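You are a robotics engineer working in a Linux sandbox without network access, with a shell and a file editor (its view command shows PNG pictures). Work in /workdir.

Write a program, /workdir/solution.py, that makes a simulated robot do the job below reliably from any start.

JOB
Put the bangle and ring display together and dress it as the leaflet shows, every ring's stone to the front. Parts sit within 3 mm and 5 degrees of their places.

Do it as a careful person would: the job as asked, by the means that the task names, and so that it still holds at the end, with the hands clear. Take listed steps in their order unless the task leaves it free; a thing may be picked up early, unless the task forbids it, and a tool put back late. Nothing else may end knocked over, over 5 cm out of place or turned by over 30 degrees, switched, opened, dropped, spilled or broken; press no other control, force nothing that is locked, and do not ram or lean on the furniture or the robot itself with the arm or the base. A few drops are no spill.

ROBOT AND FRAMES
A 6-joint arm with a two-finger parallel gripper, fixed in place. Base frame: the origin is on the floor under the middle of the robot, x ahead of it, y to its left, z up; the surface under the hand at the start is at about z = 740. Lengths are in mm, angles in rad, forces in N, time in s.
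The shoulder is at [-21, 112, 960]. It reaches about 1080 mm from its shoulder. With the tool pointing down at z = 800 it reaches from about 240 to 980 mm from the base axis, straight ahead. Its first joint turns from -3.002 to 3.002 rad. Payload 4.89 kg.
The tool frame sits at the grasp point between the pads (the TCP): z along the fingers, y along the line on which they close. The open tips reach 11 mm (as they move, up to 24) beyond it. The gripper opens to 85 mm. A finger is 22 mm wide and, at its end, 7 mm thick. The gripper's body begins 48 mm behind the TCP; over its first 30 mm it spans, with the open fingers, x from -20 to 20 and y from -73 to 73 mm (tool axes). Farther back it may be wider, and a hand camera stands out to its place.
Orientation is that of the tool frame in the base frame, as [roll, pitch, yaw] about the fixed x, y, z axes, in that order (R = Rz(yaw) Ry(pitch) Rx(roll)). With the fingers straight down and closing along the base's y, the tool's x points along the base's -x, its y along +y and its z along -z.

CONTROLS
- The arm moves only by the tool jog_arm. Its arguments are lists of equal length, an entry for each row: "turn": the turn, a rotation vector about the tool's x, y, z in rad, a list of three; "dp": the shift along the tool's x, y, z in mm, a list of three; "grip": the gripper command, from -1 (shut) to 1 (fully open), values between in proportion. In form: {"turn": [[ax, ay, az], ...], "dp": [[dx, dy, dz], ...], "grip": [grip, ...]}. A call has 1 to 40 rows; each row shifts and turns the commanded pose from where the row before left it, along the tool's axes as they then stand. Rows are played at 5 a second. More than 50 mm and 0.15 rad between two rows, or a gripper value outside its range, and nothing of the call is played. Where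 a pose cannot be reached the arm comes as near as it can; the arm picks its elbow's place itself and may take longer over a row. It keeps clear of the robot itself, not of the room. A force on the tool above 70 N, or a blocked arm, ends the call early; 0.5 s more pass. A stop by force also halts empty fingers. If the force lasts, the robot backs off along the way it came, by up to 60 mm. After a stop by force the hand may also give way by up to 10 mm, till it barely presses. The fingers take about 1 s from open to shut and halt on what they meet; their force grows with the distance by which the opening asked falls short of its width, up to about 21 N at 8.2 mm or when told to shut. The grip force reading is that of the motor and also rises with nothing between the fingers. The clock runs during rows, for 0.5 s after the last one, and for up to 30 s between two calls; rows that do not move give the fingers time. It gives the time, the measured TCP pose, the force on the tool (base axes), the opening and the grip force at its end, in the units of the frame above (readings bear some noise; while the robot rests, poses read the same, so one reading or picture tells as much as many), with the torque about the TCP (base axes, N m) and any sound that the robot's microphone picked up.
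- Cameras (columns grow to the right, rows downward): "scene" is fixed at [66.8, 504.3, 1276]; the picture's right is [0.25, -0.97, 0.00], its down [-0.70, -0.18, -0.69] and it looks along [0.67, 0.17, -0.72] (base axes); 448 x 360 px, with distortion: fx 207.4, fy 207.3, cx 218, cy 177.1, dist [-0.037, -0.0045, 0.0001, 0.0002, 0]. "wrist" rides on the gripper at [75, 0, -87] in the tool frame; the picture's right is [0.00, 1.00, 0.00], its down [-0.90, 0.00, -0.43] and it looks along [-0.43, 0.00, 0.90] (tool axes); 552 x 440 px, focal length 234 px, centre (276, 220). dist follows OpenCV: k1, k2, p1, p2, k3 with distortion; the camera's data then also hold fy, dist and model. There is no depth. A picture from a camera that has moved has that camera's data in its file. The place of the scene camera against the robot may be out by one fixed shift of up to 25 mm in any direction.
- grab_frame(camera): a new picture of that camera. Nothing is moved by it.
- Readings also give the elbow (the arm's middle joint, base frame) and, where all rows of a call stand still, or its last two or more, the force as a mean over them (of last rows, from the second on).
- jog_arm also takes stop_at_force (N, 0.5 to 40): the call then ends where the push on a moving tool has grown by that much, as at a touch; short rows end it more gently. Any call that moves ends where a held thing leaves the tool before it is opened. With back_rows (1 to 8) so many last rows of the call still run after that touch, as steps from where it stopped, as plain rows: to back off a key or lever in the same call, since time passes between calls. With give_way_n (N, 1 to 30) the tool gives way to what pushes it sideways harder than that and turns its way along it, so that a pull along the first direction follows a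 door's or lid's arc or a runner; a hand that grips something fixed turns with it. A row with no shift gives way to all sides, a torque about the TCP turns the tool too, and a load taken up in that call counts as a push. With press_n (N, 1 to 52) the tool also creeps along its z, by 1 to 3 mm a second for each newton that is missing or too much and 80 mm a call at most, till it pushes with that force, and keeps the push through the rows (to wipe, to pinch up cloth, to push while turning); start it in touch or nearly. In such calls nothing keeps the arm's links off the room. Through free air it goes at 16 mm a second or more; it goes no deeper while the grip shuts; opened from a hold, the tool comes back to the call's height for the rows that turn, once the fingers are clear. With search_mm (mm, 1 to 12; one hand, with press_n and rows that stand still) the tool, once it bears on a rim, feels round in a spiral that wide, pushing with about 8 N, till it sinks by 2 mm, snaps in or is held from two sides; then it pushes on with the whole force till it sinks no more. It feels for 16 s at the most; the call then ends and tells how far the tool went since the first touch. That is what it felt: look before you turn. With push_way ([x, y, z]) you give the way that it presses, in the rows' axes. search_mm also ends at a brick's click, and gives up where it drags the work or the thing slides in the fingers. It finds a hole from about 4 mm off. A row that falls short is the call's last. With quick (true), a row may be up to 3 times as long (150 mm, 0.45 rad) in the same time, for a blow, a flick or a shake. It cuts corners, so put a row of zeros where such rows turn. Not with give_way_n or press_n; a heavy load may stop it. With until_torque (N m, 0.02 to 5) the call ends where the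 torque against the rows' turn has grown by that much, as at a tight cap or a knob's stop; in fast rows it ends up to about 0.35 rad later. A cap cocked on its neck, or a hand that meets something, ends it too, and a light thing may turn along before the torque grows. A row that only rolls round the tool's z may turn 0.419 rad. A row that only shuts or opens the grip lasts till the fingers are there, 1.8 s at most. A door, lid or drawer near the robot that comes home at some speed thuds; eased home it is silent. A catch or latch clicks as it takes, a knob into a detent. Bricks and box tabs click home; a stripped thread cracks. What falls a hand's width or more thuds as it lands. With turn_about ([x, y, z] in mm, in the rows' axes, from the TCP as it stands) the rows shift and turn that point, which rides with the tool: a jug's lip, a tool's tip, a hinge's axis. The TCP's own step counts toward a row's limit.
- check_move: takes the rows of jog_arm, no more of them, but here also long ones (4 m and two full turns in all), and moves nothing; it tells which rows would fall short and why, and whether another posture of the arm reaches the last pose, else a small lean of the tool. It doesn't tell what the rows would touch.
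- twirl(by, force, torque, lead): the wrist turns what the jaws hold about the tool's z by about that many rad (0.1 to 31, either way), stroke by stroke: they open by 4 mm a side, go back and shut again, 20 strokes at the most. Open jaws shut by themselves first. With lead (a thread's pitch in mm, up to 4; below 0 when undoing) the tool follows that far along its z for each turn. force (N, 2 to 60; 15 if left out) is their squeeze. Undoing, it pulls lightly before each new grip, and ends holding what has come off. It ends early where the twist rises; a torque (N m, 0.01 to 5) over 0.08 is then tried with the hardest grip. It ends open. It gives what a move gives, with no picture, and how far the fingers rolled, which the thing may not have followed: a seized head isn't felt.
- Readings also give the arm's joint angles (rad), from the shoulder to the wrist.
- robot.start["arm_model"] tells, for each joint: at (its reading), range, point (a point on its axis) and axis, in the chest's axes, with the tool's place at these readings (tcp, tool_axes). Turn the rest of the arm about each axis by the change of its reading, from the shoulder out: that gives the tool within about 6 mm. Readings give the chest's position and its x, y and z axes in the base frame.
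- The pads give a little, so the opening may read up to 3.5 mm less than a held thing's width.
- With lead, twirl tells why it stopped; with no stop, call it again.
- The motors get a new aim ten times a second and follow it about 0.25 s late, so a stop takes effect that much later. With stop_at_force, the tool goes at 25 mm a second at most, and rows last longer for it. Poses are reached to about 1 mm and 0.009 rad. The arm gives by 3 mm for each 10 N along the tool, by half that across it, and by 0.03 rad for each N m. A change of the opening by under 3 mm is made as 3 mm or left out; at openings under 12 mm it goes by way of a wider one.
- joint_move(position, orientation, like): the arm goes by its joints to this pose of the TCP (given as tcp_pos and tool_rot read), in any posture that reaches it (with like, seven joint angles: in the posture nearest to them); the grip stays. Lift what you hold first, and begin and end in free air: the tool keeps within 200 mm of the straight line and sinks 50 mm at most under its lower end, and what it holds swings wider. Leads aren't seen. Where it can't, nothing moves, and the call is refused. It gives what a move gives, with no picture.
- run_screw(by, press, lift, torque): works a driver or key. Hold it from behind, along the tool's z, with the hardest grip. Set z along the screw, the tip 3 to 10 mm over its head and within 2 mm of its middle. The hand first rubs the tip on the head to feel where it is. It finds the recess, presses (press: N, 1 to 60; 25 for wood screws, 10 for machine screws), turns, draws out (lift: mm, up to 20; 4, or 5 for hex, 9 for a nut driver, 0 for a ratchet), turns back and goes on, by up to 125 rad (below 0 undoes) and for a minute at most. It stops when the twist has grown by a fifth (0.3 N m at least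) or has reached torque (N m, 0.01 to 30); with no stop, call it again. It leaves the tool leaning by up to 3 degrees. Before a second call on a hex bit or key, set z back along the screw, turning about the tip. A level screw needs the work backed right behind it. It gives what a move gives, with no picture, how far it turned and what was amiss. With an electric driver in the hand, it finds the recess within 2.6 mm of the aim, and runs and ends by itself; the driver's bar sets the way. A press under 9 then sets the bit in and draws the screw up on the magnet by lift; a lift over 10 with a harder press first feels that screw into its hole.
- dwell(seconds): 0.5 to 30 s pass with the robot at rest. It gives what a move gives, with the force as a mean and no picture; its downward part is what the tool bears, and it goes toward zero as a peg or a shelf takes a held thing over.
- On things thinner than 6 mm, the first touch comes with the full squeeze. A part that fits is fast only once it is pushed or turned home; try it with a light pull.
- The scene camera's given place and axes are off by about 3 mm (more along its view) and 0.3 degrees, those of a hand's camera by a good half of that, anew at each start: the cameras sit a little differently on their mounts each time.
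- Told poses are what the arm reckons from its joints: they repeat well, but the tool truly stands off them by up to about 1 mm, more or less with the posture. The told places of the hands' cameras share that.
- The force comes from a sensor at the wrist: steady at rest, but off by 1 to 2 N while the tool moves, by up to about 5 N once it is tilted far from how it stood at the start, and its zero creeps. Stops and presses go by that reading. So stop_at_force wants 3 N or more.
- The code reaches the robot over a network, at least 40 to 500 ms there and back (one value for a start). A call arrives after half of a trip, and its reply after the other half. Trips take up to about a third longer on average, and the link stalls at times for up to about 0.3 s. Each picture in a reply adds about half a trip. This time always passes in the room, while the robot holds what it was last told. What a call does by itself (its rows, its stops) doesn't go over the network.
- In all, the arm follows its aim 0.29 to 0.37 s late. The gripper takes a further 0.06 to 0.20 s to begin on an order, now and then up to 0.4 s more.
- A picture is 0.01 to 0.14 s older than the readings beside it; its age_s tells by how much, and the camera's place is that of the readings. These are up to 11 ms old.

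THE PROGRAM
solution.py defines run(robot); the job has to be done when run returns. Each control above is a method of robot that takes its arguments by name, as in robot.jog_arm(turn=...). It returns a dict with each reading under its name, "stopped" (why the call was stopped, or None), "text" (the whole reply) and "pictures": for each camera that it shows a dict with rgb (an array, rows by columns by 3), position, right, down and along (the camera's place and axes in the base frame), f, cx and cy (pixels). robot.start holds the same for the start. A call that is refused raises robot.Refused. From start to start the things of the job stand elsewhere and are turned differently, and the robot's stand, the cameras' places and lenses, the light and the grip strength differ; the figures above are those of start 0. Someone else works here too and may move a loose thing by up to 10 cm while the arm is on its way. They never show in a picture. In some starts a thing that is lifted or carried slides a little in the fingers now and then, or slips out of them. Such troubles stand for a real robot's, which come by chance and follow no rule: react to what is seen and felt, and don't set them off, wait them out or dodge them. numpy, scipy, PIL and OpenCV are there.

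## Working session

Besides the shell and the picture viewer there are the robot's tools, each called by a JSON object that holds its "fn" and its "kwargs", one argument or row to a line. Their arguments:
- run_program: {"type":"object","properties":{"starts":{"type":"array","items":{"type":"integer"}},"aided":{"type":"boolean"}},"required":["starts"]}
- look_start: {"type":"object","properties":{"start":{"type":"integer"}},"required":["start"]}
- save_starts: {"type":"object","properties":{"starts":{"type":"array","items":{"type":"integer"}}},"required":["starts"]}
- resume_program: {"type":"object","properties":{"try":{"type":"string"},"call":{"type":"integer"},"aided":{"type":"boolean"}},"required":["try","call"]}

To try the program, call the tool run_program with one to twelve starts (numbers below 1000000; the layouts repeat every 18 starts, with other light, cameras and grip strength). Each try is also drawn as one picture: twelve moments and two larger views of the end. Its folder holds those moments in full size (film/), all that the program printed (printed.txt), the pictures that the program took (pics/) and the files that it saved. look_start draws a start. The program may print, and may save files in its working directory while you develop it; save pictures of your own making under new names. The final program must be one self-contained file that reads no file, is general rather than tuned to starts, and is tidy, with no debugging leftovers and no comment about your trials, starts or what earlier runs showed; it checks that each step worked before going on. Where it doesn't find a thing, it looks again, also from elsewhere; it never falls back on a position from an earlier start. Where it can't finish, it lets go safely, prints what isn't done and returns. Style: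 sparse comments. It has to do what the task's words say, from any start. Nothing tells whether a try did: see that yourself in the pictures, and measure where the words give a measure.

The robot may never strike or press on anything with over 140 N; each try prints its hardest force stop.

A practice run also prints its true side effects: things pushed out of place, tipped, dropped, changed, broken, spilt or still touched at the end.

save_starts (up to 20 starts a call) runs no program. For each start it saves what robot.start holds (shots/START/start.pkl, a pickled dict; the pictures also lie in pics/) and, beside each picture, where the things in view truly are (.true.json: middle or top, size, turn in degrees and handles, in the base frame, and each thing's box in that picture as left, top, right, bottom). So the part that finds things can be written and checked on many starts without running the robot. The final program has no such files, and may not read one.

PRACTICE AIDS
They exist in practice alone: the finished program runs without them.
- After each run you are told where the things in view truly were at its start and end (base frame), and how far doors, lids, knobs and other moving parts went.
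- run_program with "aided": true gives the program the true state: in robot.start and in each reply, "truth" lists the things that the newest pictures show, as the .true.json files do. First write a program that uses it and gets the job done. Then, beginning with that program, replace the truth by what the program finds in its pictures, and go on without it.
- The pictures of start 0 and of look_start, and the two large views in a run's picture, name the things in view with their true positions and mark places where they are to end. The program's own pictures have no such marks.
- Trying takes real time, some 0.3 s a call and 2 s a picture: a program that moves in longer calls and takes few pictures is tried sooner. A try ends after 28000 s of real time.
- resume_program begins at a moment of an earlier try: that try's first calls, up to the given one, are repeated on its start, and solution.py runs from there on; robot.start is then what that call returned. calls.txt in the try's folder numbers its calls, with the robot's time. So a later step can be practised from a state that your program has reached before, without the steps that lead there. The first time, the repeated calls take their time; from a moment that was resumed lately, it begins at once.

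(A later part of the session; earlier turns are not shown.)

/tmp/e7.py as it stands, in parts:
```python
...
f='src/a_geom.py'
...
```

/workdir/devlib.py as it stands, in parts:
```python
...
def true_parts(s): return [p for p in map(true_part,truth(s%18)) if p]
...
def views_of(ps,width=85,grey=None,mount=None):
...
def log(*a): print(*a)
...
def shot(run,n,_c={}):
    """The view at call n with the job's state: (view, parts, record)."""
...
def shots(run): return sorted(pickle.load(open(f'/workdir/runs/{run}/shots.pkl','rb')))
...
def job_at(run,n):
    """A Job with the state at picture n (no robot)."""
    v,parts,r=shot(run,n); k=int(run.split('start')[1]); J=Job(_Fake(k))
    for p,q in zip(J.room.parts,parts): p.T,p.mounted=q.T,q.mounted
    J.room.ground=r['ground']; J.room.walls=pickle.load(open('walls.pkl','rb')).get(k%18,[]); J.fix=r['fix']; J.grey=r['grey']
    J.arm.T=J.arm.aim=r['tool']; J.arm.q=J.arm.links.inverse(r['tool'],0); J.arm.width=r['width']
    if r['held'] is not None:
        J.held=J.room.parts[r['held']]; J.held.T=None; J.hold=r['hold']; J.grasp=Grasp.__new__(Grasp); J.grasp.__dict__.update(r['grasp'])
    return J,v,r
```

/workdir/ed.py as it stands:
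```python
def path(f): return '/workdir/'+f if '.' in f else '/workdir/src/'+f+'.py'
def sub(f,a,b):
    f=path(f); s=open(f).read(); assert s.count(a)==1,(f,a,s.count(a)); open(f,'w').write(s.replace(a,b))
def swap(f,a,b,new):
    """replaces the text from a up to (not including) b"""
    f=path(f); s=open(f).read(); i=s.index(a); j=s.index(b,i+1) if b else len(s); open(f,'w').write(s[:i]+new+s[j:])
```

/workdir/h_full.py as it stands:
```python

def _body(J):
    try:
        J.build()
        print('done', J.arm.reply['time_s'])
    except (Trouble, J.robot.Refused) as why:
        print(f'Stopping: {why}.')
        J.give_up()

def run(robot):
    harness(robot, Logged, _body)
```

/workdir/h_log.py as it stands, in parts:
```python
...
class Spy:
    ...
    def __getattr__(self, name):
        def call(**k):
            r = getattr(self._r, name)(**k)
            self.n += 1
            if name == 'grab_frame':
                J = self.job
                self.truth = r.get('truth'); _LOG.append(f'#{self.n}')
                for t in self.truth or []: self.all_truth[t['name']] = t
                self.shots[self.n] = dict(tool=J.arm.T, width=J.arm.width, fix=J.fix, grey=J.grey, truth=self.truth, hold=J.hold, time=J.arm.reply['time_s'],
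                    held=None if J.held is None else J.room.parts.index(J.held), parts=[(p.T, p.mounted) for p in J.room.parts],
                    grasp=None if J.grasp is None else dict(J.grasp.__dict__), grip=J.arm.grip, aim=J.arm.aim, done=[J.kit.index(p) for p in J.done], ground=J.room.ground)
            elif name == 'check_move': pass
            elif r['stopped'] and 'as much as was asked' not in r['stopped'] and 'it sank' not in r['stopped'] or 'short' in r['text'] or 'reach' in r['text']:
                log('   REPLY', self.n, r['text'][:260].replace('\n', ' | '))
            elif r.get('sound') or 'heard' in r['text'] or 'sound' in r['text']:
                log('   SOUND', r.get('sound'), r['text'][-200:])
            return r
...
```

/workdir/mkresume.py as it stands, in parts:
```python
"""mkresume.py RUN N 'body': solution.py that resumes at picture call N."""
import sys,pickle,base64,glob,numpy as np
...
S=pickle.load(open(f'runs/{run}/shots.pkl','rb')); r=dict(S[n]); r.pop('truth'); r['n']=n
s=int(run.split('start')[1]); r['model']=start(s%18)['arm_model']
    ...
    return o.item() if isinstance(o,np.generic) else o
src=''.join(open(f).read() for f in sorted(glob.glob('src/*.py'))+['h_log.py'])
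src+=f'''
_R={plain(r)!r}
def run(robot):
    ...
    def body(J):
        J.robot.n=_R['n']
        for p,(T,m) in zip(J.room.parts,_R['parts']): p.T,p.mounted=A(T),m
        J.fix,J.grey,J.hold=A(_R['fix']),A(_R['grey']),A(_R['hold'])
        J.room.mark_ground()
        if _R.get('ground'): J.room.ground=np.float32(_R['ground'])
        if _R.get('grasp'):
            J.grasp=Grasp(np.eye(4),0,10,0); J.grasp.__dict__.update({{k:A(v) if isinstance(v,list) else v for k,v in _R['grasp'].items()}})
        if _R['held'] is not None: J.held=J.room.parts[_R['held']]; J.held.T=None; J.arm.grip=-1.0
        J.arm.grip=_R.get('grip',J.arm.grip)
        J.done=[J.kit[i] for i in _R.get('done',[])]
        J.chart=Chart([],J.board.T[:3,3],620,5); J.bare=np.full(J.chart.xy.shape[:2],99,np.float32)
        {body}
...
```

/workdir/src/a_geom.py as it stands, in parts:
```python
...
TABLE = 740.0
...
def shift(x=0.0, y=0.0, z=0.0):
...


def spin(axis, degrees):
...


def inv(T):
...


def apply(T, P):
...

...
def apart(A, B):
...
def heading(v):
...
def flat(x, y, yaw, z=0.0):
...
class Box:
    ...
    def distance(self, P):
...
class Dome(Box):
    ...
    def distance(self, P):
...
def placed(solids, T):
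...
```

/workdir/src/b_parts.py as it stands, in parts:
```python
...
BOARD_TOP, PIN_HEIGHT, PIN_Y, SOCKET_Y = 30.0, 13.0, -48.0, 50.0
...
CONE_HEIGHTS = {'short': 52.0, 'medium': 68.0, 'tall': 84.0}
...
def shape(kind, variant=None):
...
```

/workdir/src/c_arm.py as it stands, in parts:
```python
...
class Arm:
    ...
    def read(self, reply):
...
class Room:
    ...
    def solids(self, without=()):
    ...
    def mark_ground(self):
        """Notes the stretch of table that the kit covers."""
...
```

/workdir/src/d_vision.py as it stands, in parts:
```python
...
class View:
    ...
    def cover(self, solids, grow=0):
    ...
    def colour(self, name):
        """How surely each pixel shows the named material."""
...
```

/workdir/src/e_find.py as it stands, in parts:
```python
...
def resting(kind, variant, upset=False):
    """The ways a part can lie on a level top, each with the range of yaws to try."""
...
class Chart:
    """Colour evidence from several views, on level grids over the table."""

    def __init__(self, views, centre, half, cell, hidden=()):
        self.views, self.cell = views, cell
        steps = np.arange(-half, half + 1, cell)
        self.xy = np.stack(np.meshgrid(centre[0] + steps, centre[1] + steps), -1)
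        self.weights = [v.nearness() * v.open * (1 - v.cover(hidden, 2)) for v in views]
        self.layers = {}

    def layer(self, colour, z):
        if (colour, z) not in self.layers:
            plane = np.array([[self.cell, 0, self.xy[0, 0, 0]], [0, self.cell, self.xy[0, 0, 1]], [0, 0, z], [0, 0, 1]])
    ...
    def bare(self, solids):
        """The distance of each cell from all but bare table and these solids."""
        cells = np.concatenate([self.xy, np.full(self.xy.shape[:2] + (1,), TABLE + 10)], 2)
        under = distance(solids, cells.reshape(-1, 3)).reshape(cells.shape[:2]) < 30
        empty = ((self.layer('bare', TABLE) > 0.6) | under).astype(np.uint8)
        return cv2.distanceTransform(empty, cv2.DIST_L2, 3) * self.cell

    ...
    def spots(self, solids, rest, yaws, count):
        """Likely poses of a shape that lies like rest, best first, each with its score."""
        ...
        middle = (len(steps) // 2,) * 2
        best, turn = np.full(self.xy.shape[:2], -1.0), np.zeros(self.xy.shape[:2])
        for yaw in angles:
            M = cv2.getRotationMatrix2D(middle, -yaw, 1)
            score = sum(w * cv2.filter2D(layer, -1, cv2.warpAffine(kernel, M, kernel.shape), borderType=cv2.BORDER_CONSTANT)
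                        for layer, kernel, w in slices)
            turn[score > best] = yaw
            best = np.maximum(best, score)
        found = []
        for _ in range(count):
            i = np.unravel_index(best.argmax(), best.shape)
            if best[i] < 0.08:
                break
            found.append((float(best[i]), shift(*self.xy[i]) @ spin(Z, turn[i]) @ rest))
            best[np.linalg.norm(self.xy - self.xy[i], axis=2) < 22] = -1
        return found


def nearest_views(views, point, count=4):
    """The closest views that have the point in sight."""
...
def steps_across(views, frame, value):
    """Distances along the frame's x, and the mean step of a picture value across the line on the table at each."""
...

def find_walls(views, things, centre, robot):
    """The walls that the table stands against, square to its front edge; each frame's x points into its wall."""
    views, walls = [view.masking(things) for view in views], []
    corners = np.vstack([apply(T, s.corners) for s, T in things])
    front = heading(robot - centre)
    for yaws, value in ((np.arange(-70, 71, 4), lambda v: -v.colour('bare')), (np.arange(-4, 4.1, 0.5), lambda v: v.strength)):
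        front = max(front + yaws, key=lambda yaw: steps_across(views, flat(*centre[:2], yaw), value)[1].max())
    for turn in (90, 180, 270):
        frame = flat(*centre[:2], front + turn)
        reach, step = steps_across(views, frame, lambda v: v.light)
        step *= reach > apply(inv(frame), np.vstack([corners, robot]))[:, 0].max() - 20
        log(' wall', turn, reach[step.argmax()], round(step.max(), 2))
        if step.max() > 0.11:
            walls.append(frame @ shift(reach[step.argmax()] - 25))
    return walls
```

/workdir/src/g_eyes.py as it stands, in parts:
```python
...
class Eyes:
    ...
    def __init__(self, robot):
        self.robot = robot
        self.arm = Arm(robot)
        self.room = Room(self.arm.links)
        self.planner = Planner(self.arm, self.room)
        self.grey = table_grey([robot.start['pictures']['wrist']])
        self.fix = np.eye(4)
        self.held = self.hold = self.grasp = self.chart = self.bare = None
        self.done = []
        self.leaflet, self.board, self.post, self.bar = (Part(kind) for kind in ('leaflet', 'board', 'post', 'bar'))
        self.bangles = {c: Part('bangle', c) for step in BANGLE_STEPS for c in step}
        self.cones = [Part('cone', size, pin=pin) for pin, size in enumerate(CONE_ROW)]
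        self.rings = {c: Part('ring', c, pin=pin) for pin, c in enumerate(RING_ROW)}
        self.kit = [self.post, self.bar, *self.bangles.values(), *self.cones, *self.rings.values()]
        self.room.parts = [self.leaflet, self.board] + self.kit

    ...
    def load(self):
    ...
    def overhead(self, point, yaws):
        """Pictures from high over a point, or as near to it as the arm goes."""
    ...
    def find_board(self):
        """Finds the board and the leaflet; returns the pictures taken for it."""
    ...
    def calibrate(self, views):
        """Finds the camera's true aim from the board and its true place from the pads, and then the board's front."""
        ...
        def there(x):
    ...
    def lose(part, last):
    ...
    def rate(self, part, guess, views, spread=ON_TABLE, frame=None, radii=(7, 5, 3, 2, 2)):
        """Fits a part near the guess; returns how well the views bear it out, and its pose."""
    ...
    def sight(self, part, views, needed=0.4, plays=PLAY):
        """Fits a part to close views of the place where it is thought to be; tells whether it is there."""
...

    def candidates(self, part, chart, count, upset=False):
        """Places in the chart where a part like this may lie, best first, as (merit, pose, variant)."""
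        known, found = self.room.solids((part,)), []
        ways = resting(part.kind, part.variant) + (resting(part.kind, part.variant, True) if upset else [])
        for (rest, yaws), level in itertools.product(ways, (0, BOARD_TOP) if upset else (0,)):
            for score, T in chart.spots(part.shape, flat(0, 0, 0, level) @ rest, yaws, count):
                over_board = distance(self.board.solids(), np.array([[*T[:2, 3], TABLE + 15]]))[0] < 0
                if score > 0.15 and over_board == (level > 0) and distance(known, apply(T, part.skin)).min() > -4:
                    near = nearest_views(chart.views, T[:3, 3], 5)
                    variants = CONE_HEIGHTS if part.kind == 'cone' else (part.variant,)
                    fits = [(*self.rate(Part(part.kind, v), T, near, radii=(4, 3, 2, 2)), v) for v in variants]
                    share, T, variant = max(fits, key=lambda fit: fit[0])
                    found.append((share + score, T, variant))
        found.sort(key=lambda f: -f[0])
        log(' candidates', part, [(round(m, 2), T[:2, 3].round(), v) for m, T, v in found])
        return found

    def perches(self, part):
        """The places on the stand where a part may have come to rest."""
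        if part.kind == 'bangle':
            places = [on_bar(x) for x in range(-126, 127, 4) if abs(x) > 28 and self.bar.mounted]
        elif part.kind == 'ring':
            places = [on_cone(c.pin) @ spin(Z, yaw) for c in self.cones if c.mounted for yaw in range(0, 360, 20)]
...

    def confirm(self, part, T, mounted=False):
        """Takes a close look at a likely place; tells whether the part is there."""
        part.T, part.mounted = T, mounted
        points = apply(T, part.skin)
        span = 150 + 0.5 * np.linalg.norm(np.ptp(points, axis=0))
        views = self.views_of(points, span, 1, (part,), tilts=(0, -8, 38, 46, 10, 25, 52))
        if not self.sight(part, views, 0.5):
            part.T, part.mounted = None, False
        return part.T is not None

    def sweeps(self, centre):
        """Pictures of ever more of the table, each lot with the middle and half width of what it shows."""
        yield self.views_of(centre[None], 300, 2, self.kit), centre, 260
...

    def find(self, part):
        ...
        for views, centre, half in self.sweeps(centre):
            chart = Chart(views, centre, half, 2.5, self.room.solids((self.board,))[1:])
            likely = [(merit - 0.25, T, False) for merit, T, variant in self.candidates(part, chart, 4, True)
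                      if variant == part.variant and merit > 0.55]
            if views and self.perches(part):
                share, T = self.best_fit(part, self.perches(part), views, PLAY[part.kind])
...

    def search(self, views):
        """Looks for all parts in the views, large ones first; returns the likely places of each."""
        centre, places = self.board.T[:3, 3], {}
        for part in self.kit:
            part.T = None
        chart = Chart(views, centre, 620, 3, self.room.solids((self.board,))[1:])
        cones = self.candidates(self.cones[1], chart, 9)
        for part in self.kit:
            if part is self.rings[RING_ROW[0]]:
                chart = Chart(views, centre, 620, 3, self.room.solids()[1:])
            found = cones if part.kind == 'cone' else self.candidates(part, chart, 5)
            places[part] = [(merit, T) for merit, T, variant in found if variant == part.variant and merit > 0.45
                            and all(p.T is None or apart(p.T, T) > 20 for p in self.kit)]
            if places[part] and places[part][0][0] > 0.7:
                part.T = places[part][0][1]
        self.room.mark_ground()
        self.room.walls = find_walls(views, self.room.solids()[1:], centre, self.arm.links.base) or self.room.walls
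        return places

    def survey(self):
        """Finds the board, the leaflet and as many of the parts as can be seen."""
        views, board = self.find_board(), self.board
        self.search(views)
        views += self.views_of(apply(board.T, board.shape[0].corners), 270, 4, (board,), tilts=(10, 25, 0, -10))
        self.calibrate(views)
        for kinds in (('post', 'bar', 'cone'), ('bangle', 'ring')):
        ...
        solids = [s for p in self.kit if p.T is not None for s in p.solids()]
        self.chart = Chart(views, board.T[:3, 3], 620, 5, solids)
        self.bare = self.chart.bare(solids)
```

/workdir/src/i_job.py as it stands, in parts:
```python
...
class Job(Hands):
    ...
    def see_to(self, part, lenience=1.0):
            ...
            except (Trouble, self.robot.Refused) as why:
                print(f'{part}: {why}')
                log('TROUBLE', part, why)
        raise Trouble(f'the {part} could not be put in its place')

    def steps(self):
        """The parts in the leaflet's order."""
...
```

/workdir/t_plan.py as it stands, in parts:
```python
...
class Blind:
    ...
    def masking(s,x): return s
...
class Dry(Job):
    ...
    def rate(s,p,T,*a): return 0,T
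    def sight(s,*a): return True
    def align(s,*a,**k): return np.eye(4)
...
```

```bash
cd /workdir && cat > e3.py <<'EOF'
from ed import *
sub('e_find','''    """Colour evidence from several views, on level grids over the table."""

    def __init__(self, views, centre, half, cell, hidden=()):
''','''    """Colour evidence from several views, on level grids over the table; the x of each bound points off the table."""

    def __init__(self, views, centre, half, cell, hidden=(), bounds=()):
''')
sub('e_find','''        self.layers = {}

    def layer''','''        self.layers, self.outside = {}, np.zeros(self.xy.shape[:2], bool)
        for B in bounds:
            self.outside |= (self.xy - B[:2, 3]) @ B[:2, 0] > 0

    def layer''')
sub('e_find','''        empty = ((self.layer('bare', TABLE) > 0.6) | under).astype(np.uint8)
''','''        empty = (((self.layer('bare', TABLE) > 0.6) | under) & ~self.outside).astype(np.uint8)
''')
sub('e_find','''        found = []
        for _ in range(count):
            i = np.unravel''','''        best[self.outside], found = -1, []
        for _ in range(count):
            i = np.unravel''')
swap('e_find',"def find_walls(",None,'''def find_front(views, centre, robot):
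    """A frame just inside the table's front edge, its x pointing off the table."""
    front = heading(robot - centre)
    for yaws, value in ((np.arange(-70, 71, 4), lambda v: -v.colour('bare')), (np.arange(-4, 4.1, 0.5), lambda v: v.strength)):
        front = max(front + yaws, key=lambda yaw: steps_across(views, flat(*centre[:2], yaw), value)[1].max())
    reach, step = steps_across(views, flat(*centre[:2], front), lambda v: v.strength)
    log(' front', front, reach[step.argmax()], round(step.max(), 2))
    return flat(*centre[:2], front) @ shift(reach[step.argmax()] - 12 if step.max() > 0.1 else reach[-1])


def find_walls(views, things, centre, front, robot):
    """Frames just before the walls that the table stands against, each x pointing into its wall."""
    views, walls = [view.masking(things) for view in views], []
    corners = np.vstack([robot] + [apply(T, s.corners) for s, T in things])
    for turn in (90, 180, 270):
        frame = flat(*centre[:2], heading(front[:3, 0]) + turn)
        reach, step = steps_across(views, frame, lambda v: v.light)
        step *= reach > apply(inv(frame), corners)[:, 0].max() - 20
        log(' wall', turn, reach[step.argmax()], round(step.max(), 2))
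        if step.max() > 0.11:
            walls.append(frame @ shift(reach[step.argmax()] - 25))
    return walls


def misfit(part, T, views):
    """A penalty for taking the cone at T to be of this size, if another size covers its cream better."""
    if part.kind != 'cone':
        return 0.0
    fills = {size: sum(((v.colour('cream') - 0.35) * v.open * v.cover(placed(shape('cone', size)[1:], T))).sum() for v in views)
             for size in CONE_HEIGHTS}
    return min(3 * (1 - fills[part.variant] / max(*fills.values(), 1)), 0.6)
''')
sub('g_eyes',"self.held = self.hold = self.grasp = self.chart = self.bare = None","self.held = self.hold = self.grasp = self.front = self.chart = self.bare = None")
swap('g_eyes',"    def candidates(","    def perches(",'''    def charted(self, views, centre, half, cell):
        """A chart of the table top, with the known things but for the board masked out."""
        return Chart(views, centre, half, cell, self.room.solids((self.board,))[1:], [self.front] + self.room.walls)

    def candidates(self, part, chart, count, upset=False):
        """Places in the chart where a part like this may lie, best first, as (merit, pose)."""
        known, found = self.room.solids((part,)), []
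        twins = [p.T for p in self.kit if p.kind == part.kind and p is not part and p.T is not None]
        ways = resting(part.kind, part.variant) + (resting(part.kind, part.variant, True) if upset else [])
        for (rest, yaws), level in itertools.product(ways, (0, BOARD_TOP) if upset else (0,)):
            for score, T in chart.spots(part.shape, flat(0, 0, 0, level) @ rest, yaws, count):
                over_board = distance(self.board.solids(), np.array([[*T[:2, 3], TABLE + 15]]))[0] < 0
                if score > 0.15 and over_board == (level > 0) and distance(known, apply(T, part.skin)).min() > -4:
                    near = nearest_views(chart.views, T[:3, 3], 5)
                    share, T = self.rate(part, T, near, radii=(4, 3, 2, 2))
                    if all(apart(T, twin) > 18 for twin in twins):
                        found.append((share + score - misfit(part, T, near), T))
        found.sort(key=lambda f: -f[0])
        log(' candidates', part, [(round(m, 2), T[:2, 3].round()) for m, T in found])
        return found

''')
swap('g_eyes',"    def confirm(","    def sweeps(",'''    def confirm(self, part, T, mounted=False):
        """Takes a close look at a likely place; tells whether the part is there."""
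        part.T, part.mounted = T, mounted
        points = apply(T, part.skin)
        span = 150 + 0.5 * np.linalg.norm(np.ptp(points, axis=0))
        tilts = (-20, -10, 0, 52) if part.kind == 'cone' else (0, -8, 38, 46, 10, 25, 52)
        views = self.views_of(points, span, 1, (part,), tilts=tilts)
        if not self.sight(part, views, 0.5) or misfit(part, part.T, views) > 0.2:
            part.T, part.mounted = None, False
        return part.T is not None

''')
sub('g_eyes','''            chart = Chart(views, centre, half, 2.5, self.room.solids((self.board,))[1:])
            likely = [(merit - 0.25, T, False) for merit, T, variant in self.candidates(part, chart, 4, True)
                      if variant == part.variant and merit > 0.55]
''','''            found = self.candidates(part, self.charted(views, centre, half, 2.5), 4, True)
            likely = [(merit - 0.25, T, False) for merit, T in found if merit > 0.55]
''')
swap('g_eyes',"    def search(","        self.calibrate(views)",'''    def search(self, views):
        """Looks for all parts in the views, large ones first; returns the likely places of each."""
        centre, places = self.board.T[:3, 3], {}
        for part in self.kit:
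            part.T = None
        for parts in (self.kit[:-len(self.rings)], self.rings.values()):
            chart = self.charted(views, centre, 620, 3)
            for part in parts:
                places[part] = [place for place in self.candidates(part, chart, 8 if part.kind == 'cone' else 5) if place[0] > 0.45]
                if places[part] and places[part][0][0] > 0.7:
                    part.T = places[part][0][1]
        self.room.mark_ground()
        self.room.walls = find_walls(views, self.room.solids()[1:], centre, self.front, self.arm.links.base) or self.room.walls
        return places

    def survey(self):
        """Finds the table, the board, the leaflet and as many of the parts as can be seen."""
        views, board, base = self.find_board(), self.board, self.arm.links.base
        self.front = find_front([view.masking(self.room.solids()[1:]) for view in views], board.T[:3, 3], base)
        for side in (self.front[:3, 1], -self.front[:3, 1]):
            point = board.T[:3, 3] + 180 * side
            views += self.overhead(point, [heading(side) - heading(point - base)])
        self.search(views)
        views += self.views_of(apply(board.T, board.shape[0].corners), 270, 4, (board,), tilts=(10, 25, 0, -10))
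''')
sub('g_eyes',"self.chart = Chart(views, board.T[:3, 3], 620, 5, solids)","self.chart = Chart(views, board.T[:3, 3], 620, 5, solids, [self.front] + self.room.walls)")
sub('i_job','''                print(f'{part}: {why}')
                log('TROUBLE', part, why)
''','''                print(f'{part}: {why}')
                log('TROUBLE', part, why)
                if isinstance(why, NoPlan) and not part.mounted:
                    self.lose(part, part.T)
''')
sub('h_log.py',"ground=J.room.ground)","ground=J.room.ground, front=J.front, walls=J.room.walls)")
sub('mkresume.py',"        if _R.get('ground')","        J.front=A(_R.get('front',shift(-900).dot(spin(Z,180)))); J.room.walls=[A(w) for w in _R.get('walls',[])]\n        if _R.get('ground')")
sub('devlib.py',"J.room.walls=pickle.load(open('walls.pkl','rb')).get(k%18,[]);","J.room.walls=r.get('walls') or pickle.load(open('walls.pkl','rb')).get(k%18,[]); J.front=r.get('front',shift(-900)@spin(Z,180));")
EOF
PYTHONPATH=. python e3.py && cat > t_search.py <<'EOF'
"""Replays the part search on a run's survey pictures."""
from devlib import *
import devlib,sys
np.set_printoptions(suppress=True,precision=1,linewidth=220)
devlib.log=lambda *a:None
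for run in sys.argv[1:]:
    n=int(run.split('start')[1]); S=shots(run)[:14]; J,v,r=job_at(run,S[-1]); V=[shot(run,k)[0] for k in S]; t0=time.time()
    J.front=find_front([x.masking(J.board.solids()) for x in V[:4]],J.board.T[:3,3],J.arm.links.base); out=[]
    for vs in (V[:4],V):
        pl=J.search(vs); tp=true_parts(n); o=[]
        for p in J.kit:
            c=[apart(q.T,p.T) for q in tp if (q.kind,q.variant)==(p.kind,p.variant) and p.T is not None]
            if p.T is None or c and min(c)>5: o.append('%s:%s'%(p,'none' if p.T is None else '%.0f'%min(c)))
        out.append(o)
    print(run,out,'cones',[[round(m,2) for m,_ in pl[c][:3]] for c in J.cones],'%.0fs'%(time.time()-t0),flush=True)
EOF
python t_search.py 020_start9 020_start6 020_start14 020_start1 020_start11 020_start8 019_start4 019_start5
```

```text
020_start9 [['gilt bangle:5', 'red bangle:none', 'orange ring:none', 'purple ring:618', 'green ring:768'], ['green ring:771']] cones [[np.float32(1.15), np.float32(1.12), np.float32(0.61)], [np.float32(1.1), np.float32(1.07), np.float32(0.78)], [np.float32(1.13), np.float32(0.6)], [np.float32(1.07), np.float32(0.78)], [np.float32(1.12)]] 17s
020_start6 [['blue ring:none', 'purple ring:691'], ['orange ring:none']] cones [[np.float32(1.1), np.float32(0.99), np.float32(0.61)], [np.float32(0.95), np.float32(0.94), np.float32(0.65)], [np.float32(0.96), np.float32(0.77)], [np.float32(0.94), np.float32(0.65)], [np.float32(0.99)]] 16s
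020_start14 [[], ['purple ring:714']] cones [[np.float32(1.16), np.float32(1.15), np.float32(0.73)], [np.float32(1.18), np.float32(1.11), np.float32(0.67)], [np.float32(1.03), np.float32(0.52)], [np.float32(1.11), np.float32(0.62)], [np.float32(1.15)]] 17s
020_start1 [['blue ring:none', 'purple ring:628', 'green ring:921'], ['green ring:921']] cones [[np.float32(1.25), np.float32(1.2), np.float32(0.69)], [np.float32(1.24), np.float32(1.16), np.float32(0.82)], [np.float32(1.15), np.float32(0.67)], [np.float32(1.16), np.float32(0.51)], [np.float32(1.2)]] 18s
020_start11 [['gilt bangle:11', 'red bangle:none', 'short cone:116', 'tall cone:7', 'medium cone:none', 'orange ring:9', 'purple ring:601', 'green ring:812'], ['red bangle:5', 'orange ring:none', 'purple ring:602', 'green ring:811']] cones [[np.float32(1.04), np.float32(0.93), np.float32(0.53)], [np.float32(0.94), np.float32(0.91), np.float32(0.49)], [np.float32(1.02), np.float32(0.46)], [np.float32(0.91)], [np.float32(0.93)]] 17s
020_start8 [['short cone:none'], []] cones [[np.float32(1.34), np.float32(1.32), np.float32(0.91)], [np.float32(1.34), np.float32(1.32), np.float32(1.25)], [np.float32(1.35), np.float32(1.13), np.float32(0.93)], [np.float32(1.32), np.float32(1.25)], [np.float32(1.32)]] 17s
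019_start4 [['bar:5', 'tall cone:136', 'medium cone:none'], []] cones [[np.float32(1.37), np.float32(1.35), np.float32(0.86)], [np.float32(1.36), np.float32(1.33), np.float32(0.85)], [np.float32(1.42), np.float32(0.9), 0.45], [np.float32(1.33), np.float32(0.85)], [np.float32(1.35)]] 18s
019_start5 [[], ['green ring:791']] cones [[np.float32(1.4), np.float32(1.39), np.float32(0.94)], [np.float32(1.39), np.float32(1.34), np.float32(0.96)], [np.float32(1.42), np.float32(0.99)], [np.float32(1.34), np.float32(0.81)], [np.float32(1.39)]] 17s
```

```bash
cd /workdir && cat > t_tmp.py <<'EOF'
from devlib import *
import devlib,sys
devlib.log=lambda *a:None
for run in sys.argv[1:]:
    n=int(run.split('start')[1]); S=shots(run)[:14]; J,v,r=job_at(run,S[-1]); V=[shot(run,k)[0] for k in S]
    J.front=find_front([x.masking(J.board.solids()) for x in V[:4]],J.board.T[:3,3],J.arm.links.base)
    pl=J.search(V); tp=true_parts(n); o=[]
    for p in J.rings.values():
        t=[q for q in tp if (q.kind,q.variant)==(p.kind,p.variant)]
        o.append(p.variant[:2]+' '+' '.join('%s%.2f@%d'%('*' if t and apart(t[0].T,T)<6 else '',m,apart(T,J.board.T)) for m,T in pl[p][:3]))
    print(run[4:],' | '.join(o))
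    L=open(f'runs/{run}/log.txt').read().split('pick')[0].split('\n')
    print('     ',' '.join(l.split()[1][:2]+l.split()[3] for l in L if l.startswith(' sight')),flush=True)
EOF
python t_tmp.py 020_start9 020_start6 020_start14 020_start1 020_start11 020_start8 019_start4 019_start5
```

```text
start9 or *0.75@413 | bl *0.84@202 | pu *1.03@167 0.99@536 | gr 1.11@551 *0.94@224 0.87@625 | pi 1.38@289 0.93@621 0.72@644
      or0.15 bl0.8 pu0.72 gr0.38 gr0.8 pi0.8
start6 or  | bl 0.77@253 | pu *1.10@197 0.90@566 | gr 0.95@576 0.90@645 0.83@252 | pi 1.28@330 0.76@640 0.71@661
      or0.17 or0.1 bl0.83 pu0.74 gr0.35 gr0.31 gr0.8 pi0.7
start14 or *0.75@338 | bl *0.95@196 | pu 1.11@559 *0.93@264 0.50@577 | gr *1.08@265 1.04@582 0.91@601 | pi 1.32@275 0.93@618 0.59@640
      or0.86 bl0.86 pu0.35 pu0.8 gr0.88 pi0.78
start1 or *0.74@348 | bl *0.89@224 | pu *1.11@196 1.11@565 0.54@543 | gr 1.07@646 1.01@579 *0.99@274 | pi 1.34@361 1.03@643 0.48@621
      or0.19 or0.14 bl0.83 pu0.75 gr0.33 gr0.35 gr0.71 pi0.77
start11 or *0.67@511 | bl *0.82@251 | pu 1.04@440 *0.81@250 0.55@419 | gr 1.06@471 1.01@534 *0.72@375 | pi 1.08@502 1.00@450 0.53@521
      bl0.82 pu0.37 pu0.79 gr0.43 gr0.4 gr0.85 pi0.28 pi0.75
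start8 or *1.02@243 | bl *1.08@199 | pu *1.22@164 1.00@572 | gr *1.08@307 0.95@573 0.92@650 | pi 1.54@271 0.87@646
      or0.24 or0.19 or0.24 or0.28 bl0.83 pu0.78 gr0.85 pi0.77
start4 or *0.92@363 | bl *1.09@222 | pu *1.27@158 1.07@569 | gr *1.06@262 1.05@586 0.59@564 | pi 1.46@320 0.99@653 0.62@676
      or0.24 or0.19 or0.27 bl0.85 pu0.82 gr0.87 pi0.87
start5 or *1.01@372 | bl *1.14@209 | pu *1.20@188 1.08@590 0.47@570 | gr 1.13@613 *1.04@223 | pi 1.51@284 1.05@661 0.75@683
      or0.83 bl0.81 pu0.86 gr0.38 gr0.78 pi0.79
```

```bash
cd /workdir && cat > e4.py <<'EOF'
from ed import *
sub('g_eyes',"        found.sort(key=lambda f: -f[0])\n","        found.sort(key=lambda f: np.linalg.norm(f[1][:2, 3] - chart.xy.mean((0, 1))) / 1500 - f[0])\n")
sub('g_eyes',"self.sight(part, views, 0.5)","self.sight(part, views, 0.54 if part.kind == 'ring' else 0.48)")
EOF
PYTHONPATH=. python e4.py && python t_plan.py 9 17 && cat src/*.py h_log.py h_full.py > solution.py
```

```text
Traceback (most recent call last):
  File "/workdir/t_plan.py", line 66, in <module>
    try: J.build(); res='ok'
         ~~~~~~~^^
  File "/workdir/src/i_job.py", line 219, in build
    self.see_to(part)
    ~~~~~~~~~~~^^^^^^
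  File "/workdir/src/i_job.py", line 165, in see_to
    fit(part)
    ~~~^^^^^^
  File "/workdir/src/i_job.py", line 21, in fit_plugged
    goal = self.take(part, 'fit', home(part), way, [self.post if part is self.bar else self.board])
  File "/workdir/src/h_hands.py", line 206, in take
    return inv(self.board.T) @ self.pick(part, planning)
                               ~~~~~~~~~^^^^^^^^^^^^^^^^
  File "/workdir/src/h_hands.py", line 93, in pick
    if self.approach(part, grasp):
       ~~~~~~~~~~~~~^^^^^^^^^^^^^
  File "/workdir/src/h_hands.py", line 75, in approach
    seen = self.sight(part, [self.look()], plays=PLAY_FROM_ABOVE)
TypeError: Dry.sight() got an unexpected keyword argument 'plays'
```

{"fn": "run_program", "kwargs": {
  "starts": [9,11,15,16,17],
  "aided": true
}}

```text
start 9: the program ran to its end; ended at 1343 s after 503 calls; force stops 0; side effects: none; picture: runs/021_start9/film.png
truly, at the start (base frame, mm): display board middle [301.0, 543.0, 761.0], turned -47.0 degrees; square post middle [160.0, 775.0, 754.0], turned 63.0 degrees; bangle bar middle [443.0, 764.0, 763.0], turned 116.0 degrees; jade bangle middle [572.0, 467.0, 747.0], turned -56.0 degrees; gilt bangle middle [592.0, 300.0, 747.0], turned -54.0 degrees; carnelian bangle middle [659.0, 378.0, 747.0], turned -35.0 degrees; lapis bangle middle [501.0, 379.0, 747.0], turned 158.0 degrees; short ring cone middle [37.0, 851.0, 766.0], turned -97.0 degrees; orange enamel ring middle [438.0, 156.0, 744.0], turned 176.0 degrees; medium ring cone middle [161.0, 881.0, 774.0], turned -35.0 degrees; blue enamel ring middle [285.0, 342.0, 744.0], turned -118.0 degrees; tall ring cone middle [88.0, 546.0, 782.0], turned -72.0 degrees; purple enamel ring middle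 [460.0, 599.0, 744.0], turned 19.0 degrees; medium ring cone middle [312.0, 895.0, 774.0], turned 24.0 degrees; green enamel ring middle [377.0, 330.0, 744.0], turned -45.0 degrees; short ring cone middle [406.0, 632.0, 766.0], turned 40.0 degrees
truly, at the end (base frame, mm): display board middle [264.0, 528.0, 761.0], turned -51.0 degrees; square post middle [302.0, 560.0, 830.0], turned -51.0 degrees; bangle bar middle [301.0, 561.0, 913.0], turned -51.0 degrees; jade bangle middle [237.0, 641.0, 900.0], turned -151.0 degrees; gilt bangle middle [268.0, 603.0, 902.0], turned 41.0 degrees; carnelian bangle middle [335.0, 519.0, 905.0], turned -143.0 degrees; lapis bangle middle [501.0, 379.0, 747.0], turned 158.0 degrees; short ring cone middle [37.0, 851.0, 766.0], turned -97.0 degrees; orange enamel ring middle [438.0, 156.0, 744.0], turned 176.0 degrees; medium ring cone middle [161.0, 881.0, 774.0], turned -35.0 degrees; blue enamel ring middle [285.0, 342.0, 744.0], turned -118.0 degrees; tall ring cone middle [88.0, 546.0, 782.0], turned -72.0 degrees; purple enamel ring middle [460.0, 599.0, 744.0], turned 19.0 degrees; medium ring cone middle [312.0, 895.0, 774.0], turned 24.0 degrees; green enamel ring middle [377.0, 330.0, 744.0], turned -45.0 degrees; short ring cone middle [406.0, 632.0, 766.0], turned 40.0 degrees
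gilt bangle: the gilt bangle is not seen on the stand
green bangle: the green bangle is not seen on the stand
green bangle: the green bangle is not seen on the stand
green bangle: the green bangle is not seen on the stand
green bangle: the green bangle is not seen on the stand
green bangle: the green bangle is not seen on the stand
green bangle: the green bangle is not seen on the stand
green bangle: the green bangle is not seen on the stand
green bangle: the green bangle is not seen on the stand
green bangle: the green bangle is not seen on the stand
green bangle: the green bangle is not seen on the stand
green bangle: the green bangle is not seen on the stand
green bangle: the green bangle is not seen on the stand
green bangle: the green bangle is not seen on the stand
Stopping: the green bangle could not be put in its place.
Not done: green bangle, blue bangle, short cone, medium cone, tall cone, medium cone, short cone, orange ring, blue ring, purple ring, green ring, pink ring

start 11: the program ran to its end; ended at 3528 s after 1280 calls; force stops 0; side effects: none; picture: runs/021_start11/film.png
truly, at the start (base frame, mm): display board middle [301.0, 569.0, 761.0], turned 140.0 degrees; square post middle [336.0, 755.0, 754.0], turned 42.0 degrees; bangle bar middle [386.0, 924.0, 763.0], turned 131.0 degrees; jade bangle middle [722.0, 443.0, 747.0], turned -47.0 degrees; gilt bangle middle [756.0, 280.0, 747.0], turned -42.0 degrees; carnelian bangle middle [839.0, 367.0, 747.0], turned -42.0 degrees; lapis bangle middle [578.0, 442.0, 747.0], turned -20.0 degrees; short ring cone middle [130.0, 759.0, 766.0], turned 19.0 degrees; orange enamel ring middle [636.0, 178.0, 744.0], turned -25.0 degrees; medium ring cone middle [453.0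, 630.0, 774.0], turned -52.0 degrees; blue enamel ring middle [392.0, 335.0, 744.0], turned -95.0 degrees; tall ring cone middle [641.0, 690.0, 782.0], turned -22.0 degrees; purple enamel ring middle [554.0, 567.0, 744.0], turned 39.0 degrees; medium ring cone middle [189.0, 800.0, 774.0], turned -50.0 degrees; green enamel ring middle [600.0, 343.0, 744.0], turned -39.0 degrees; short ring cone middle [562.0, 682.0, 766.0], turned 167.0 degrees
truly, at the end (base frame, mm): display board middle [301.0, 569.0, 761.0], turned 140.0 degrees; square post middle [268.0, 530.0, 830.0], turned -40.0 degrees; bangle bar middle [268.0, 530.0, 913.0], turned 140.0 degrees; jade bangle middle [341.0, 468.0, 903.0], turned -130.0 degrees; gilt bangle middle [310.0, 495.0, 902.0], turned -130.0 degrees; carnelian bangle middle [227.0, 566.0, 903.0], turned 50.0 degrees; lapis bangle middle [194.0, 594.0, 902.0], turned 50.0 degrees; short ring cone middle [130.0, 759.0, 766.0], turned 19.0 degrees; orange enamel ring middle [636.0, 178.0, 744.0], turned -25.0 degrees; medium ring cone middle [374.0, 568.0, 804.0], turned 87.0 degrees; blue enamel ring middle [392.0, 335.0, 744.0], turned -95.0 degrees; tall ring cone middle [332.0, 605.0, 812.0], turned 178.0 degrees; purple enamel ring middle [554.0, 567.0, 744.0], turned 39.0 degrees; medium ring cone middle [189.0, 800.0, 774.0], turned -50.0 degrees; green enamel ring middle [600.0, 343.0, 744.0], turned -39.0 degrees; short ring cone middle [417.0, 533.0, 796.0], turned 96.0 degrees
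green bangle: the green bangle is not seen on the stand
green bangle: the green bangle is not seen on the stand
green bangle: the green bangle is not seen on the stand
medium cone: the medium cone was not found
medium cone: the medium cone was not found
medium cone: the medium cone was not found
medium cone: the medium cone was not found
medium cone: the medium cone was not found
medium cone: the medium cone was not found
medium cone: the medium cone was not found
medium cone: the medium cone was not found
medium cone: the medium cone was not found
medium cone: the medium cone was not found
medium cone: the medium cone was not found
medium cone: the medium cone was not found
medium cone: the medium cone was not found
medium cone: the medium cone was not found
Stopping: the medium cone could not be put in its place.
Not done: medium cone, short cone, orange ring, blue ring, purple ring, green ring, pink ring

start 15: the program ran to its end; ended at 1431 s after 679 calls; force stops 0; side effects: none; picture: runs/021_start15/film.png
truly, at the start (base frame, mm): display board middle [429.0, 500.0, 761.0], turned -45.0 degrees; square post middle [247.0, 759.0, 754.0], turned 53.0 degrees; bangle bar middle [360.0, 887.0, 763.0], turned -57.0 degrees; jade bangle middle [688.0, 426.0, 747.0], turned -52.0 degrees; gilt bangle middle [691.0, 294.0, 747.0], turned -46.0 degrees; carnelian bangle middle [760.0, 356.0, 747.0], turned -46.0 degrees; lapis bangle middle [588.0, 356.0, 747.0], turned -37.0 degrees; short ring cone middle [71.0, 748.0, 766.0], turned 131.0 degrees; orange enamel ring middle [508.0, 178.0, 744.0], turned -4.0 degrees; medium ring cone middle [179.0, 500.0, 774.0], turned -109.0 degrees; blue enamel ring middle [361.0, 330.0,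 744.0], turned 112.0 degrees; tall ring cone middle [192.0, 630.0, 782.0], turned -136.0 degrees; purple enamel ring middle [573.0, 541.0, 744.0], turned -169.0 degrees; medium ring cone middle [68.0, 650.0, 774.0], turned -22.0 degrees; green enamel ring middle [445.0, 231.0, 744.0], turned -46.0 degrees; short ring cone middle [548.0, 707.0, 766.0], turned -72.0 degrees
truly, at the end (base frame, mm): display board middle [428.0, 502.0, 761.0], turned -45.0 degrees; square post middle [463.0, 537.0, 830.0], turned -45.0 degrees; bangle bar middle [464.0, 537.0, 913.0], turned -45.0 degrees; jade bangle middle [396.0, 606.0, 902.0], turned 44.0 degrees; gilt bangle middle [425.0, 576.0, 902.0], turned -135.0 degrees; carnelian bangle middle [502.0, 498.0, 903.0], turned -136.0 degrees; lapis bangle middle [532.0, 468.0, 902.0], turned 45.0 degrees; short ring cone middle [315.0, 548.0, 796.0], turned -141.0 degrees; orange enamel ring middle [313.0, 545.0, 804.0], turned -45.0 degrees; medium ring cone middle [434.0, 428.0, 804.0], turned 161.0 degrees; blue enamel ring middle [352.0, 505.0, 810.0], turned -46.0 degrees; tall ring cone middle [394.0, 468.0, 812.0], turned 43.0 degrees; purple enamel ring middle [391.0, 466.0, 817.0], turned -46.0 degrees; medium ring cone middle [354.0, 508.0, 804.0], turned -157.0 degrees; green enamel ring middle [431.0, 426.0, 810.0], turned -46.0 degrees; short ring cone middle [473.0, 388.0, 796.0], turned -90.0 degrees
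bar: the bar is not where it was
done 1430.7

start 16: the program ran to its end; ended at 1179 s after 538 calls; force stops 0; side effects: none; picture: runs/021_start16/film.png
truly, at the start (base frame, mm): display board middle [331.0, 406.0, 761.0], turned 17.0 degrees; square post middle [375.0, 716.0, 754.0], turned 41.0 degrees; bangle bar middle [83.0, 648.0, 763.0], turned -157.0 degrees; jade bangle middle [679.0, 431.0, 747.0], turned 49.0 degrees; gilt bangle middle [685.0, 288.0, 747.0], turned 138.0 degrees; carnelian bangle middle [763.0, 348.0, 747.0], turned -46.0 degrees; lapis bangle middle [599.0, 353.0, 747.0], turned -44.0 degrees; short ring cone middle [576.0, 713.0, 766.0], turned 69.0 degrees; orange enamel ring middle [544.0, 127.0, 744.0], turned -21.0 degrees; medium ring cone middle [172.0, 802.0, 774.0], turned 128.0 degrees; blue enamel ring middle [512.0, 327.0, 744.0], turned -78.0 degrees; tall ring cone middle [263.0, 649.0, 782.0], turned 46.0 degrees; purple enamel ring middle [582.0, 505.0, 744.0], turned 57.0 degrees; medium ring cone middle [327.0, 840.0, 774.0], turned -10.0 degrees; green enamel ring middle [459.0, 220.0, 744.0], turned -41.0 degrees; short ring cone middle [196.0, 591.0, 766.0], turned 131.0 degrees
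truly, at the end (base frame, mm): display board middle [332.0, 406.0, 761.0], turned 17.0 degrees; square post middle [317.0, 454.0, 830.0], turned -72.0 degrees; bangle bar middle [316.0, 454.0, 913.0], turned 17.0 degrees; jade bangle middle [223.0, 424.0, 902.0], turned -72.0 degrees; gilt bangle middle [264.0, 438.0, 902.0], turned 107.0 degrees; carnelian bangle middle [367.0, 470.0, 902.0], turned -73.0 degrees; lapis bangle middle [408.0, 483.0, 903.0], turned 108.0 degrees; short ring cone middle [239.0, 327.0, 796.0], turned -94.0 degrees; orange enamel ring middle [240.0, 324.0, 804.0], turned 17.0 degrees; medium ring cone middle [400.0, 377.0, 804.0], turned -110.0 degrees; blue enamel ring middle [293.0, 340.0, 810.0], turned 16.0 degrees; tall ring cone middle [346.0, 360.0, 812.0], turned -132.0 degrees; purple enamel ring middle [347.0, 357.0, 817.0], turned 17.0 degrees; medium ring cone middle [293.0, 343.0, 804.0], turned 159.0 degrees; green enamel ring middle [401.0, 374.0, 810.0], turned 17.0 degrees; short ring cone middle [453.0, 394.0, 796.0], turned 24.0 degrees
short cone: the arm was stopped: stopped in row 5: the held thing left the tool; the commanded pose is now the measured one
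done 1178.2

start 17: the program ran to its end; ended at 1317 s after 579 calls; force stops 0; side effects: none; picture: runs/021_start17/film.png
truly, at the start (base frame, mm): display board middle [667.0, 294.0, 761.0], turned -90.0 degrees; square post middle [743.0, 588.0, 754.0], turned 21.0 degrees; bangle bar middle [891.0, 419.0, 763.0], turned -117.0 degrees; jade bangle middle [785.0, 68.0, 747.0], turned -114.0 degrees; gilt bangle middle [672.0, -44.0, 747.0], turned -90.0 degrees; carnelian bangle middle [787.0, -65.0, 747.0], turned -97.0 degrees; lapis bangle middle [663.0, 83.0, 747.0], turned -95.0 degrees; short ring cone middle [521.0, 223.0, 766.0], turned -104.0 degrees; orange enamel ring middle [524.0, -8.0, 744.0], turned -87.0 degrees; medium ring cone middle [430.0, 484.0, 774.0], turned -5.0 degrees; blue enamel ring middle [466.0, 179.0, 744.0], turned -128.0 degrees; tall ring cone middle [530.0, 506.0, 782.0], turned -100.0 degrees; purple enamel ring middle [802.0, 214.0, 744.0], turned -7.0 degrees; medium ring cone middle [932.0, 631.0, 774.0], turned -149.0 degrees; green enamel ring middle [507.0, 127.0, 744.0], turned -112.0 degrees; short ring cone middle [547.0, 641.0, 766.0], turned 49.0 degrees
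truly, at the end (base frame, mm): display board middle [667.0, 294.0, 761.0], turned -90.0 degrees; square post middle [717.0, 294.0, 830.0], turned -89.0 degrees; bangle bar middle [717.0, 294.0, 913.0], turned -89.0 degrees; jade bangle middle [715.0, 391.0, 902.0], turned -180.0 degrees; gilt bangle middle [716.0, 347.0, 902.0], turned 1.0 degrees; carnelian bangle middle [717.0, 239.0, 903.0], turned 1.0 degrees; lapis bangle middle [718.0, 197.0, 903.0], turned 1.0 degrees; short ring cone middle [618.0, 405.0, 796.0], turned -43.0 degrees; orange enamel ring middle [614.0, 405.0, 804.0], turned -90.0 degrees; medium ring cone middle [618.0, 349.0, 804.0], turned -156.0 degrees; blue enamel ring middle [615.0, 349.0, 810.0], turned -92.0 degrees; tall ring cone middle [619.0, 293.0, 812.0], turned 94.0 degrees; purple enamel ring middle [615.0, 293.0, 817.0], turned -87.0 degrees; medium ring cone middle [619.0, 237.0, 804.0], turned 159.0 degrees; green enamel ring middle [615.0, 237.0, 810.0], turned -92.0 degrees; short ring cone middle [620.0, 181.0, 796.0], turned -33.0 degrees
gilt bangle: the arm was stopped: stopped in row 5: the held thing left the tool; the commanded pose is now the measured one
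done 1316.2
```

```bash
cd /workdir && cmp runs/021_start9/solution.py runs/020_start9/solution.py && echo "same code as run 020"; grep -c "def track" solution.py src/g_eyes.py; sed -i 's/def sight(s,\*a): return True/def sight(s,*a,**k): return True/' t_plan.py; python brief.py 021_start15 021_start16 021_start17 | cut -c1-420
```

```text
same code as run 020
solution.py:0
src/g_eyes.py:1
== 021_start15 done 1430.7
  #78 TROUBLE bar the bar is not where it was
  #78 FIND bar [360.55 886.87 763. ]
  #97 hold bar w 46.0 1 [0.32 0.59 0.59] [-1.28 -0.18 1.84] [0. 0.38 -0. ]
  #97 HELD bar [2.34 0.49 -1.75] [1.4 0.15 0.18] 0
  #136 HELD gilt bangle [-3.62 0.32 2.7 ] [-3.08 0. 3.42] 92
  #144 MISS gilt bangle [3.79 -0.18 0.05] 3.8 0.8
  #174 align 0.35 [-0.29 1.84 -0.01] [0.03]
  #181 align 0.41 [-0.16 1.71 -0.01] [-0.]
  #245 MISS green bangle [6.6 -0.05 0.05] 6.6 2.2
  #255 HELD green bangle [-2.61 0.39 1.65] [-2.28 0.3 2.1 ] 92
  #263 MISS green bangle [5.99 0.01 0.11] 6.0 1.4
  #273 HELD green bangle [-2.27 0.08 1.78] [-1.49 0.11 1.99] 91
  #430 FIND orange ring None
  #497 HELD purple ring [-2.13 1.11 1.25] [-3. 0.9 1.05] 0
  #546 MISS pink ring [-0.83 0.54 -1.12] 0.8 3.1
  #565 MISS pink ring [-0.68 0.65 -0.57] 0.7 2.8
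  #584 MISS pink ring [-0.77 0.69 -0.81] 0.7 3.1
  #613 MISS orange ring [-0.29 0.13 -1.02] 0.6 3.7
  #632 MISS orange ring [-0.58 0.5 0.36] 0.8 4.2
  #675 MISS green ring [-0.49 0.88 -2.32] 1.0 3.1
  #677 FINAL board [1.2 -1.26] pop(0.0 -0.5 0.0 y0 t0) bab(0.7 0.2 0.0 y0 t0) gib(-0.4 0.2 -0.5 y0 t90) reb(1.2 -0.5 0.5 y-1 t90) grb(0.8 0.9 -0.5 y-1 t90) blb(0.6 -0.5 -0.5 y0 t90) shc(-0.4 0.6 0.0 t0) mec(-0.6 -0.1 0.0 t0) tac(0.0 -0.1 0.0 t0) mec(0.6 -0.1 0.0 t0) shc(0.4 -0.8 0.0 t0) orr(0.3 1.0 0.0 y0 t2) blr(0.1 0.3 -0.4 y-1 t1) pur(-0.7 0.3 0.2 y-1 t2) grr(-0.1 0.3 -0.4 y-1 t1)
  picks 29 {'stand': 1, 'search': 5}
== 021_start16 done 1178.2
  #80 hold bar w 45.9 1 [0.49 0.97] [-2.37 -0.01 1.12] [0. 0.5 -0. ]
  #140 hold red bangle w 74.1 1 [0.34 0.64] [4.28 0.5 -3.65] [-0.59 -6.22 -0.52]
  #140 HELD red bangle [-4.83 0.21 3.6 ] [-0.27 0.26 -0.2 ] 90
  #142 HELD red bangle [-4.15 -0.02 2.78] [0.4 0.02 -1.02] 84
  #219 hold blue bangle w 76.5 1 [0.36 0.67] [4.9 -0.02 -3.08] [-0.42 -5.78 -0.38]
  #219 HELD blue bangle [-3.82 0.33 3.63] [0.96 0.02 0.33] 90
  #221 HELD blue bangle [-3.88 0.91 3.62] [0.9 0.6 0.32] 84
  #229 MISS blue bangle [5.13 0.22 0.08] 5.1 1.6
  #352 TROUBLE short cone the arm was stopped: stopped in row 5: the held thing left the tool; the commanded pose is now the measured one
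  #357 FIND short cone [201.66 605.63 910.41]
  #395 FIND orange ring None
  #536 FINAL board [0.12 0.54] pop(-0.3 0.3 0.0 y1 t0) bab(-1.3 0.6 0.0 y0 t0) gib(-1.7 0.5 -0.5 y0 t90) reb(-1.8 1.0 -0.5 y0 t90) grb(-2.0 -0.9 -0.5 y1 t90) blb(-1.8 1.4 0.5 y1 t90) shc(-0.0 -0.4 0.0 t0) mec(0.3 -0.8 0.0 t0) tac(-0.1 -0.1 0.0 t0) mec(0.5 0.4 0.0 t0) shc(0.2 1.1 0.0 t0) orr(0.0 0.4 0.0 y0 t0) blr(-0.6 0.2 -0.4 y-1 t2) pur(0.0 0.7 0.2 y0 t2) grr(0.6 1.1 -0.4 y0 t1)
  picks 21 {'stand': 0, 'search': 5}
== 021_start17 done 1316.2
  #56 hold medium cone w 30.2 1 [0.3 0.57 0.59] [-0.45 -0.25 3.55] [-0.01 1.83 -0.02]
  #56 HELD medium cone [2.49 0.67 -1.28] [1.31 0.42 1.89] 0
  #58 HELD medium cone [3.01 1.19 -1.61] [1.83 0.93 1.56] 2
  #98 HELD bar [2.55 1.07 0.61] [2.49 0.96 0.71] 0
  #117 REPLY 118 time_s: 304.5 | tcp_pos: [686.5, -43.3, 918.7] | tool_rot: [-3.14, -0.869, -2.616] | force: [1.2, 1.8, -0.1] | torque: [-0.11, 0.18, 0.11] | width: 27.7 | grip_
  #117 TROUBLE gilt bangle the arm was stopped: stopped in row 5: the held thing left the tool; the commanded pose is now the measured one
  #122 FIND gilt bangle [683.01 -45.21 906.83]
  #138 HELD gilt bangle [2.14 0.58 1.83] [2.15 0.78 2.16] 0
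  #140 hold gilt bangle w 74.2 1 [0.53 0.77] [-1.26 0.29 2.54] [1.55 -3.94 1.73]
  #140 HELD gilt bangle [1.12 0.19 1.29] [-0.4 0.36 3.68] 92
  #148 MISS gilt bangle [-52.58 -0.29 -0.18] 52.6 2.6
  #184 HELD red bangle [0.79 -1.91 -2.14] [0.42 -1.37 -1.69] 90
  #230 MISS green bangle [-9.46 -0. -0.02] 9.5 1.5
  #240 HELD green bangle [-0.76 1.56 2.87] [-0.52 1.1 3.15] 92
  #248 MISS green bangle [4.67 0.07 0.12] 4.7 1.9
  #266 MISS green bangle [2.23 0.02 -0.05] 2.2 1.2
  #276 HELD green bangle [-0.82 1.39 2.18] [-0.6 1.24 2.9 ] 92
  #432 FIND orange ring None
  #540 MISS pink ring [-0.1 0.62 0.22] 0.6 2.9
  #571 MISS blue ring [-0.1 0.78 -2.44] 1.1 3.2
  #575 MISS green ring [-0.41 0.84 -2. ] 0.8 3.2
  #577 FINAL board [1.25 -2.1 ] pop(0.0 0.0 0.0 y1 t0) bab(0.0 0.0 0.0 y1 t0) gib(1.0 -1.0 -0.5 y1 t90) reb(1.0 0.0 0.5 y1 t90) grb(0.0 -2.0 -0.5 y0 t90) blb(0.0 1.0 0.5 y1 t90) shc(1.0 -1.0 0.0 t0) mec(1.0 -1.0 0.0 t0) tac(1.0 0.0 0.0 t0) mec(1.0 0.0 0.0 t0) shc(1.0 1.0 0.0 t0) orr(1.0 -1.1 0.0 y0 t3) blr(1.0 -0.1 -0.4 y-2 t4) pur(1.0 -0.1 0.2 y3 t2) grr(1.0 -0.1 -0.4 y-2 t1)
  picks 26 {'stand': 0, 'search': 4}
```

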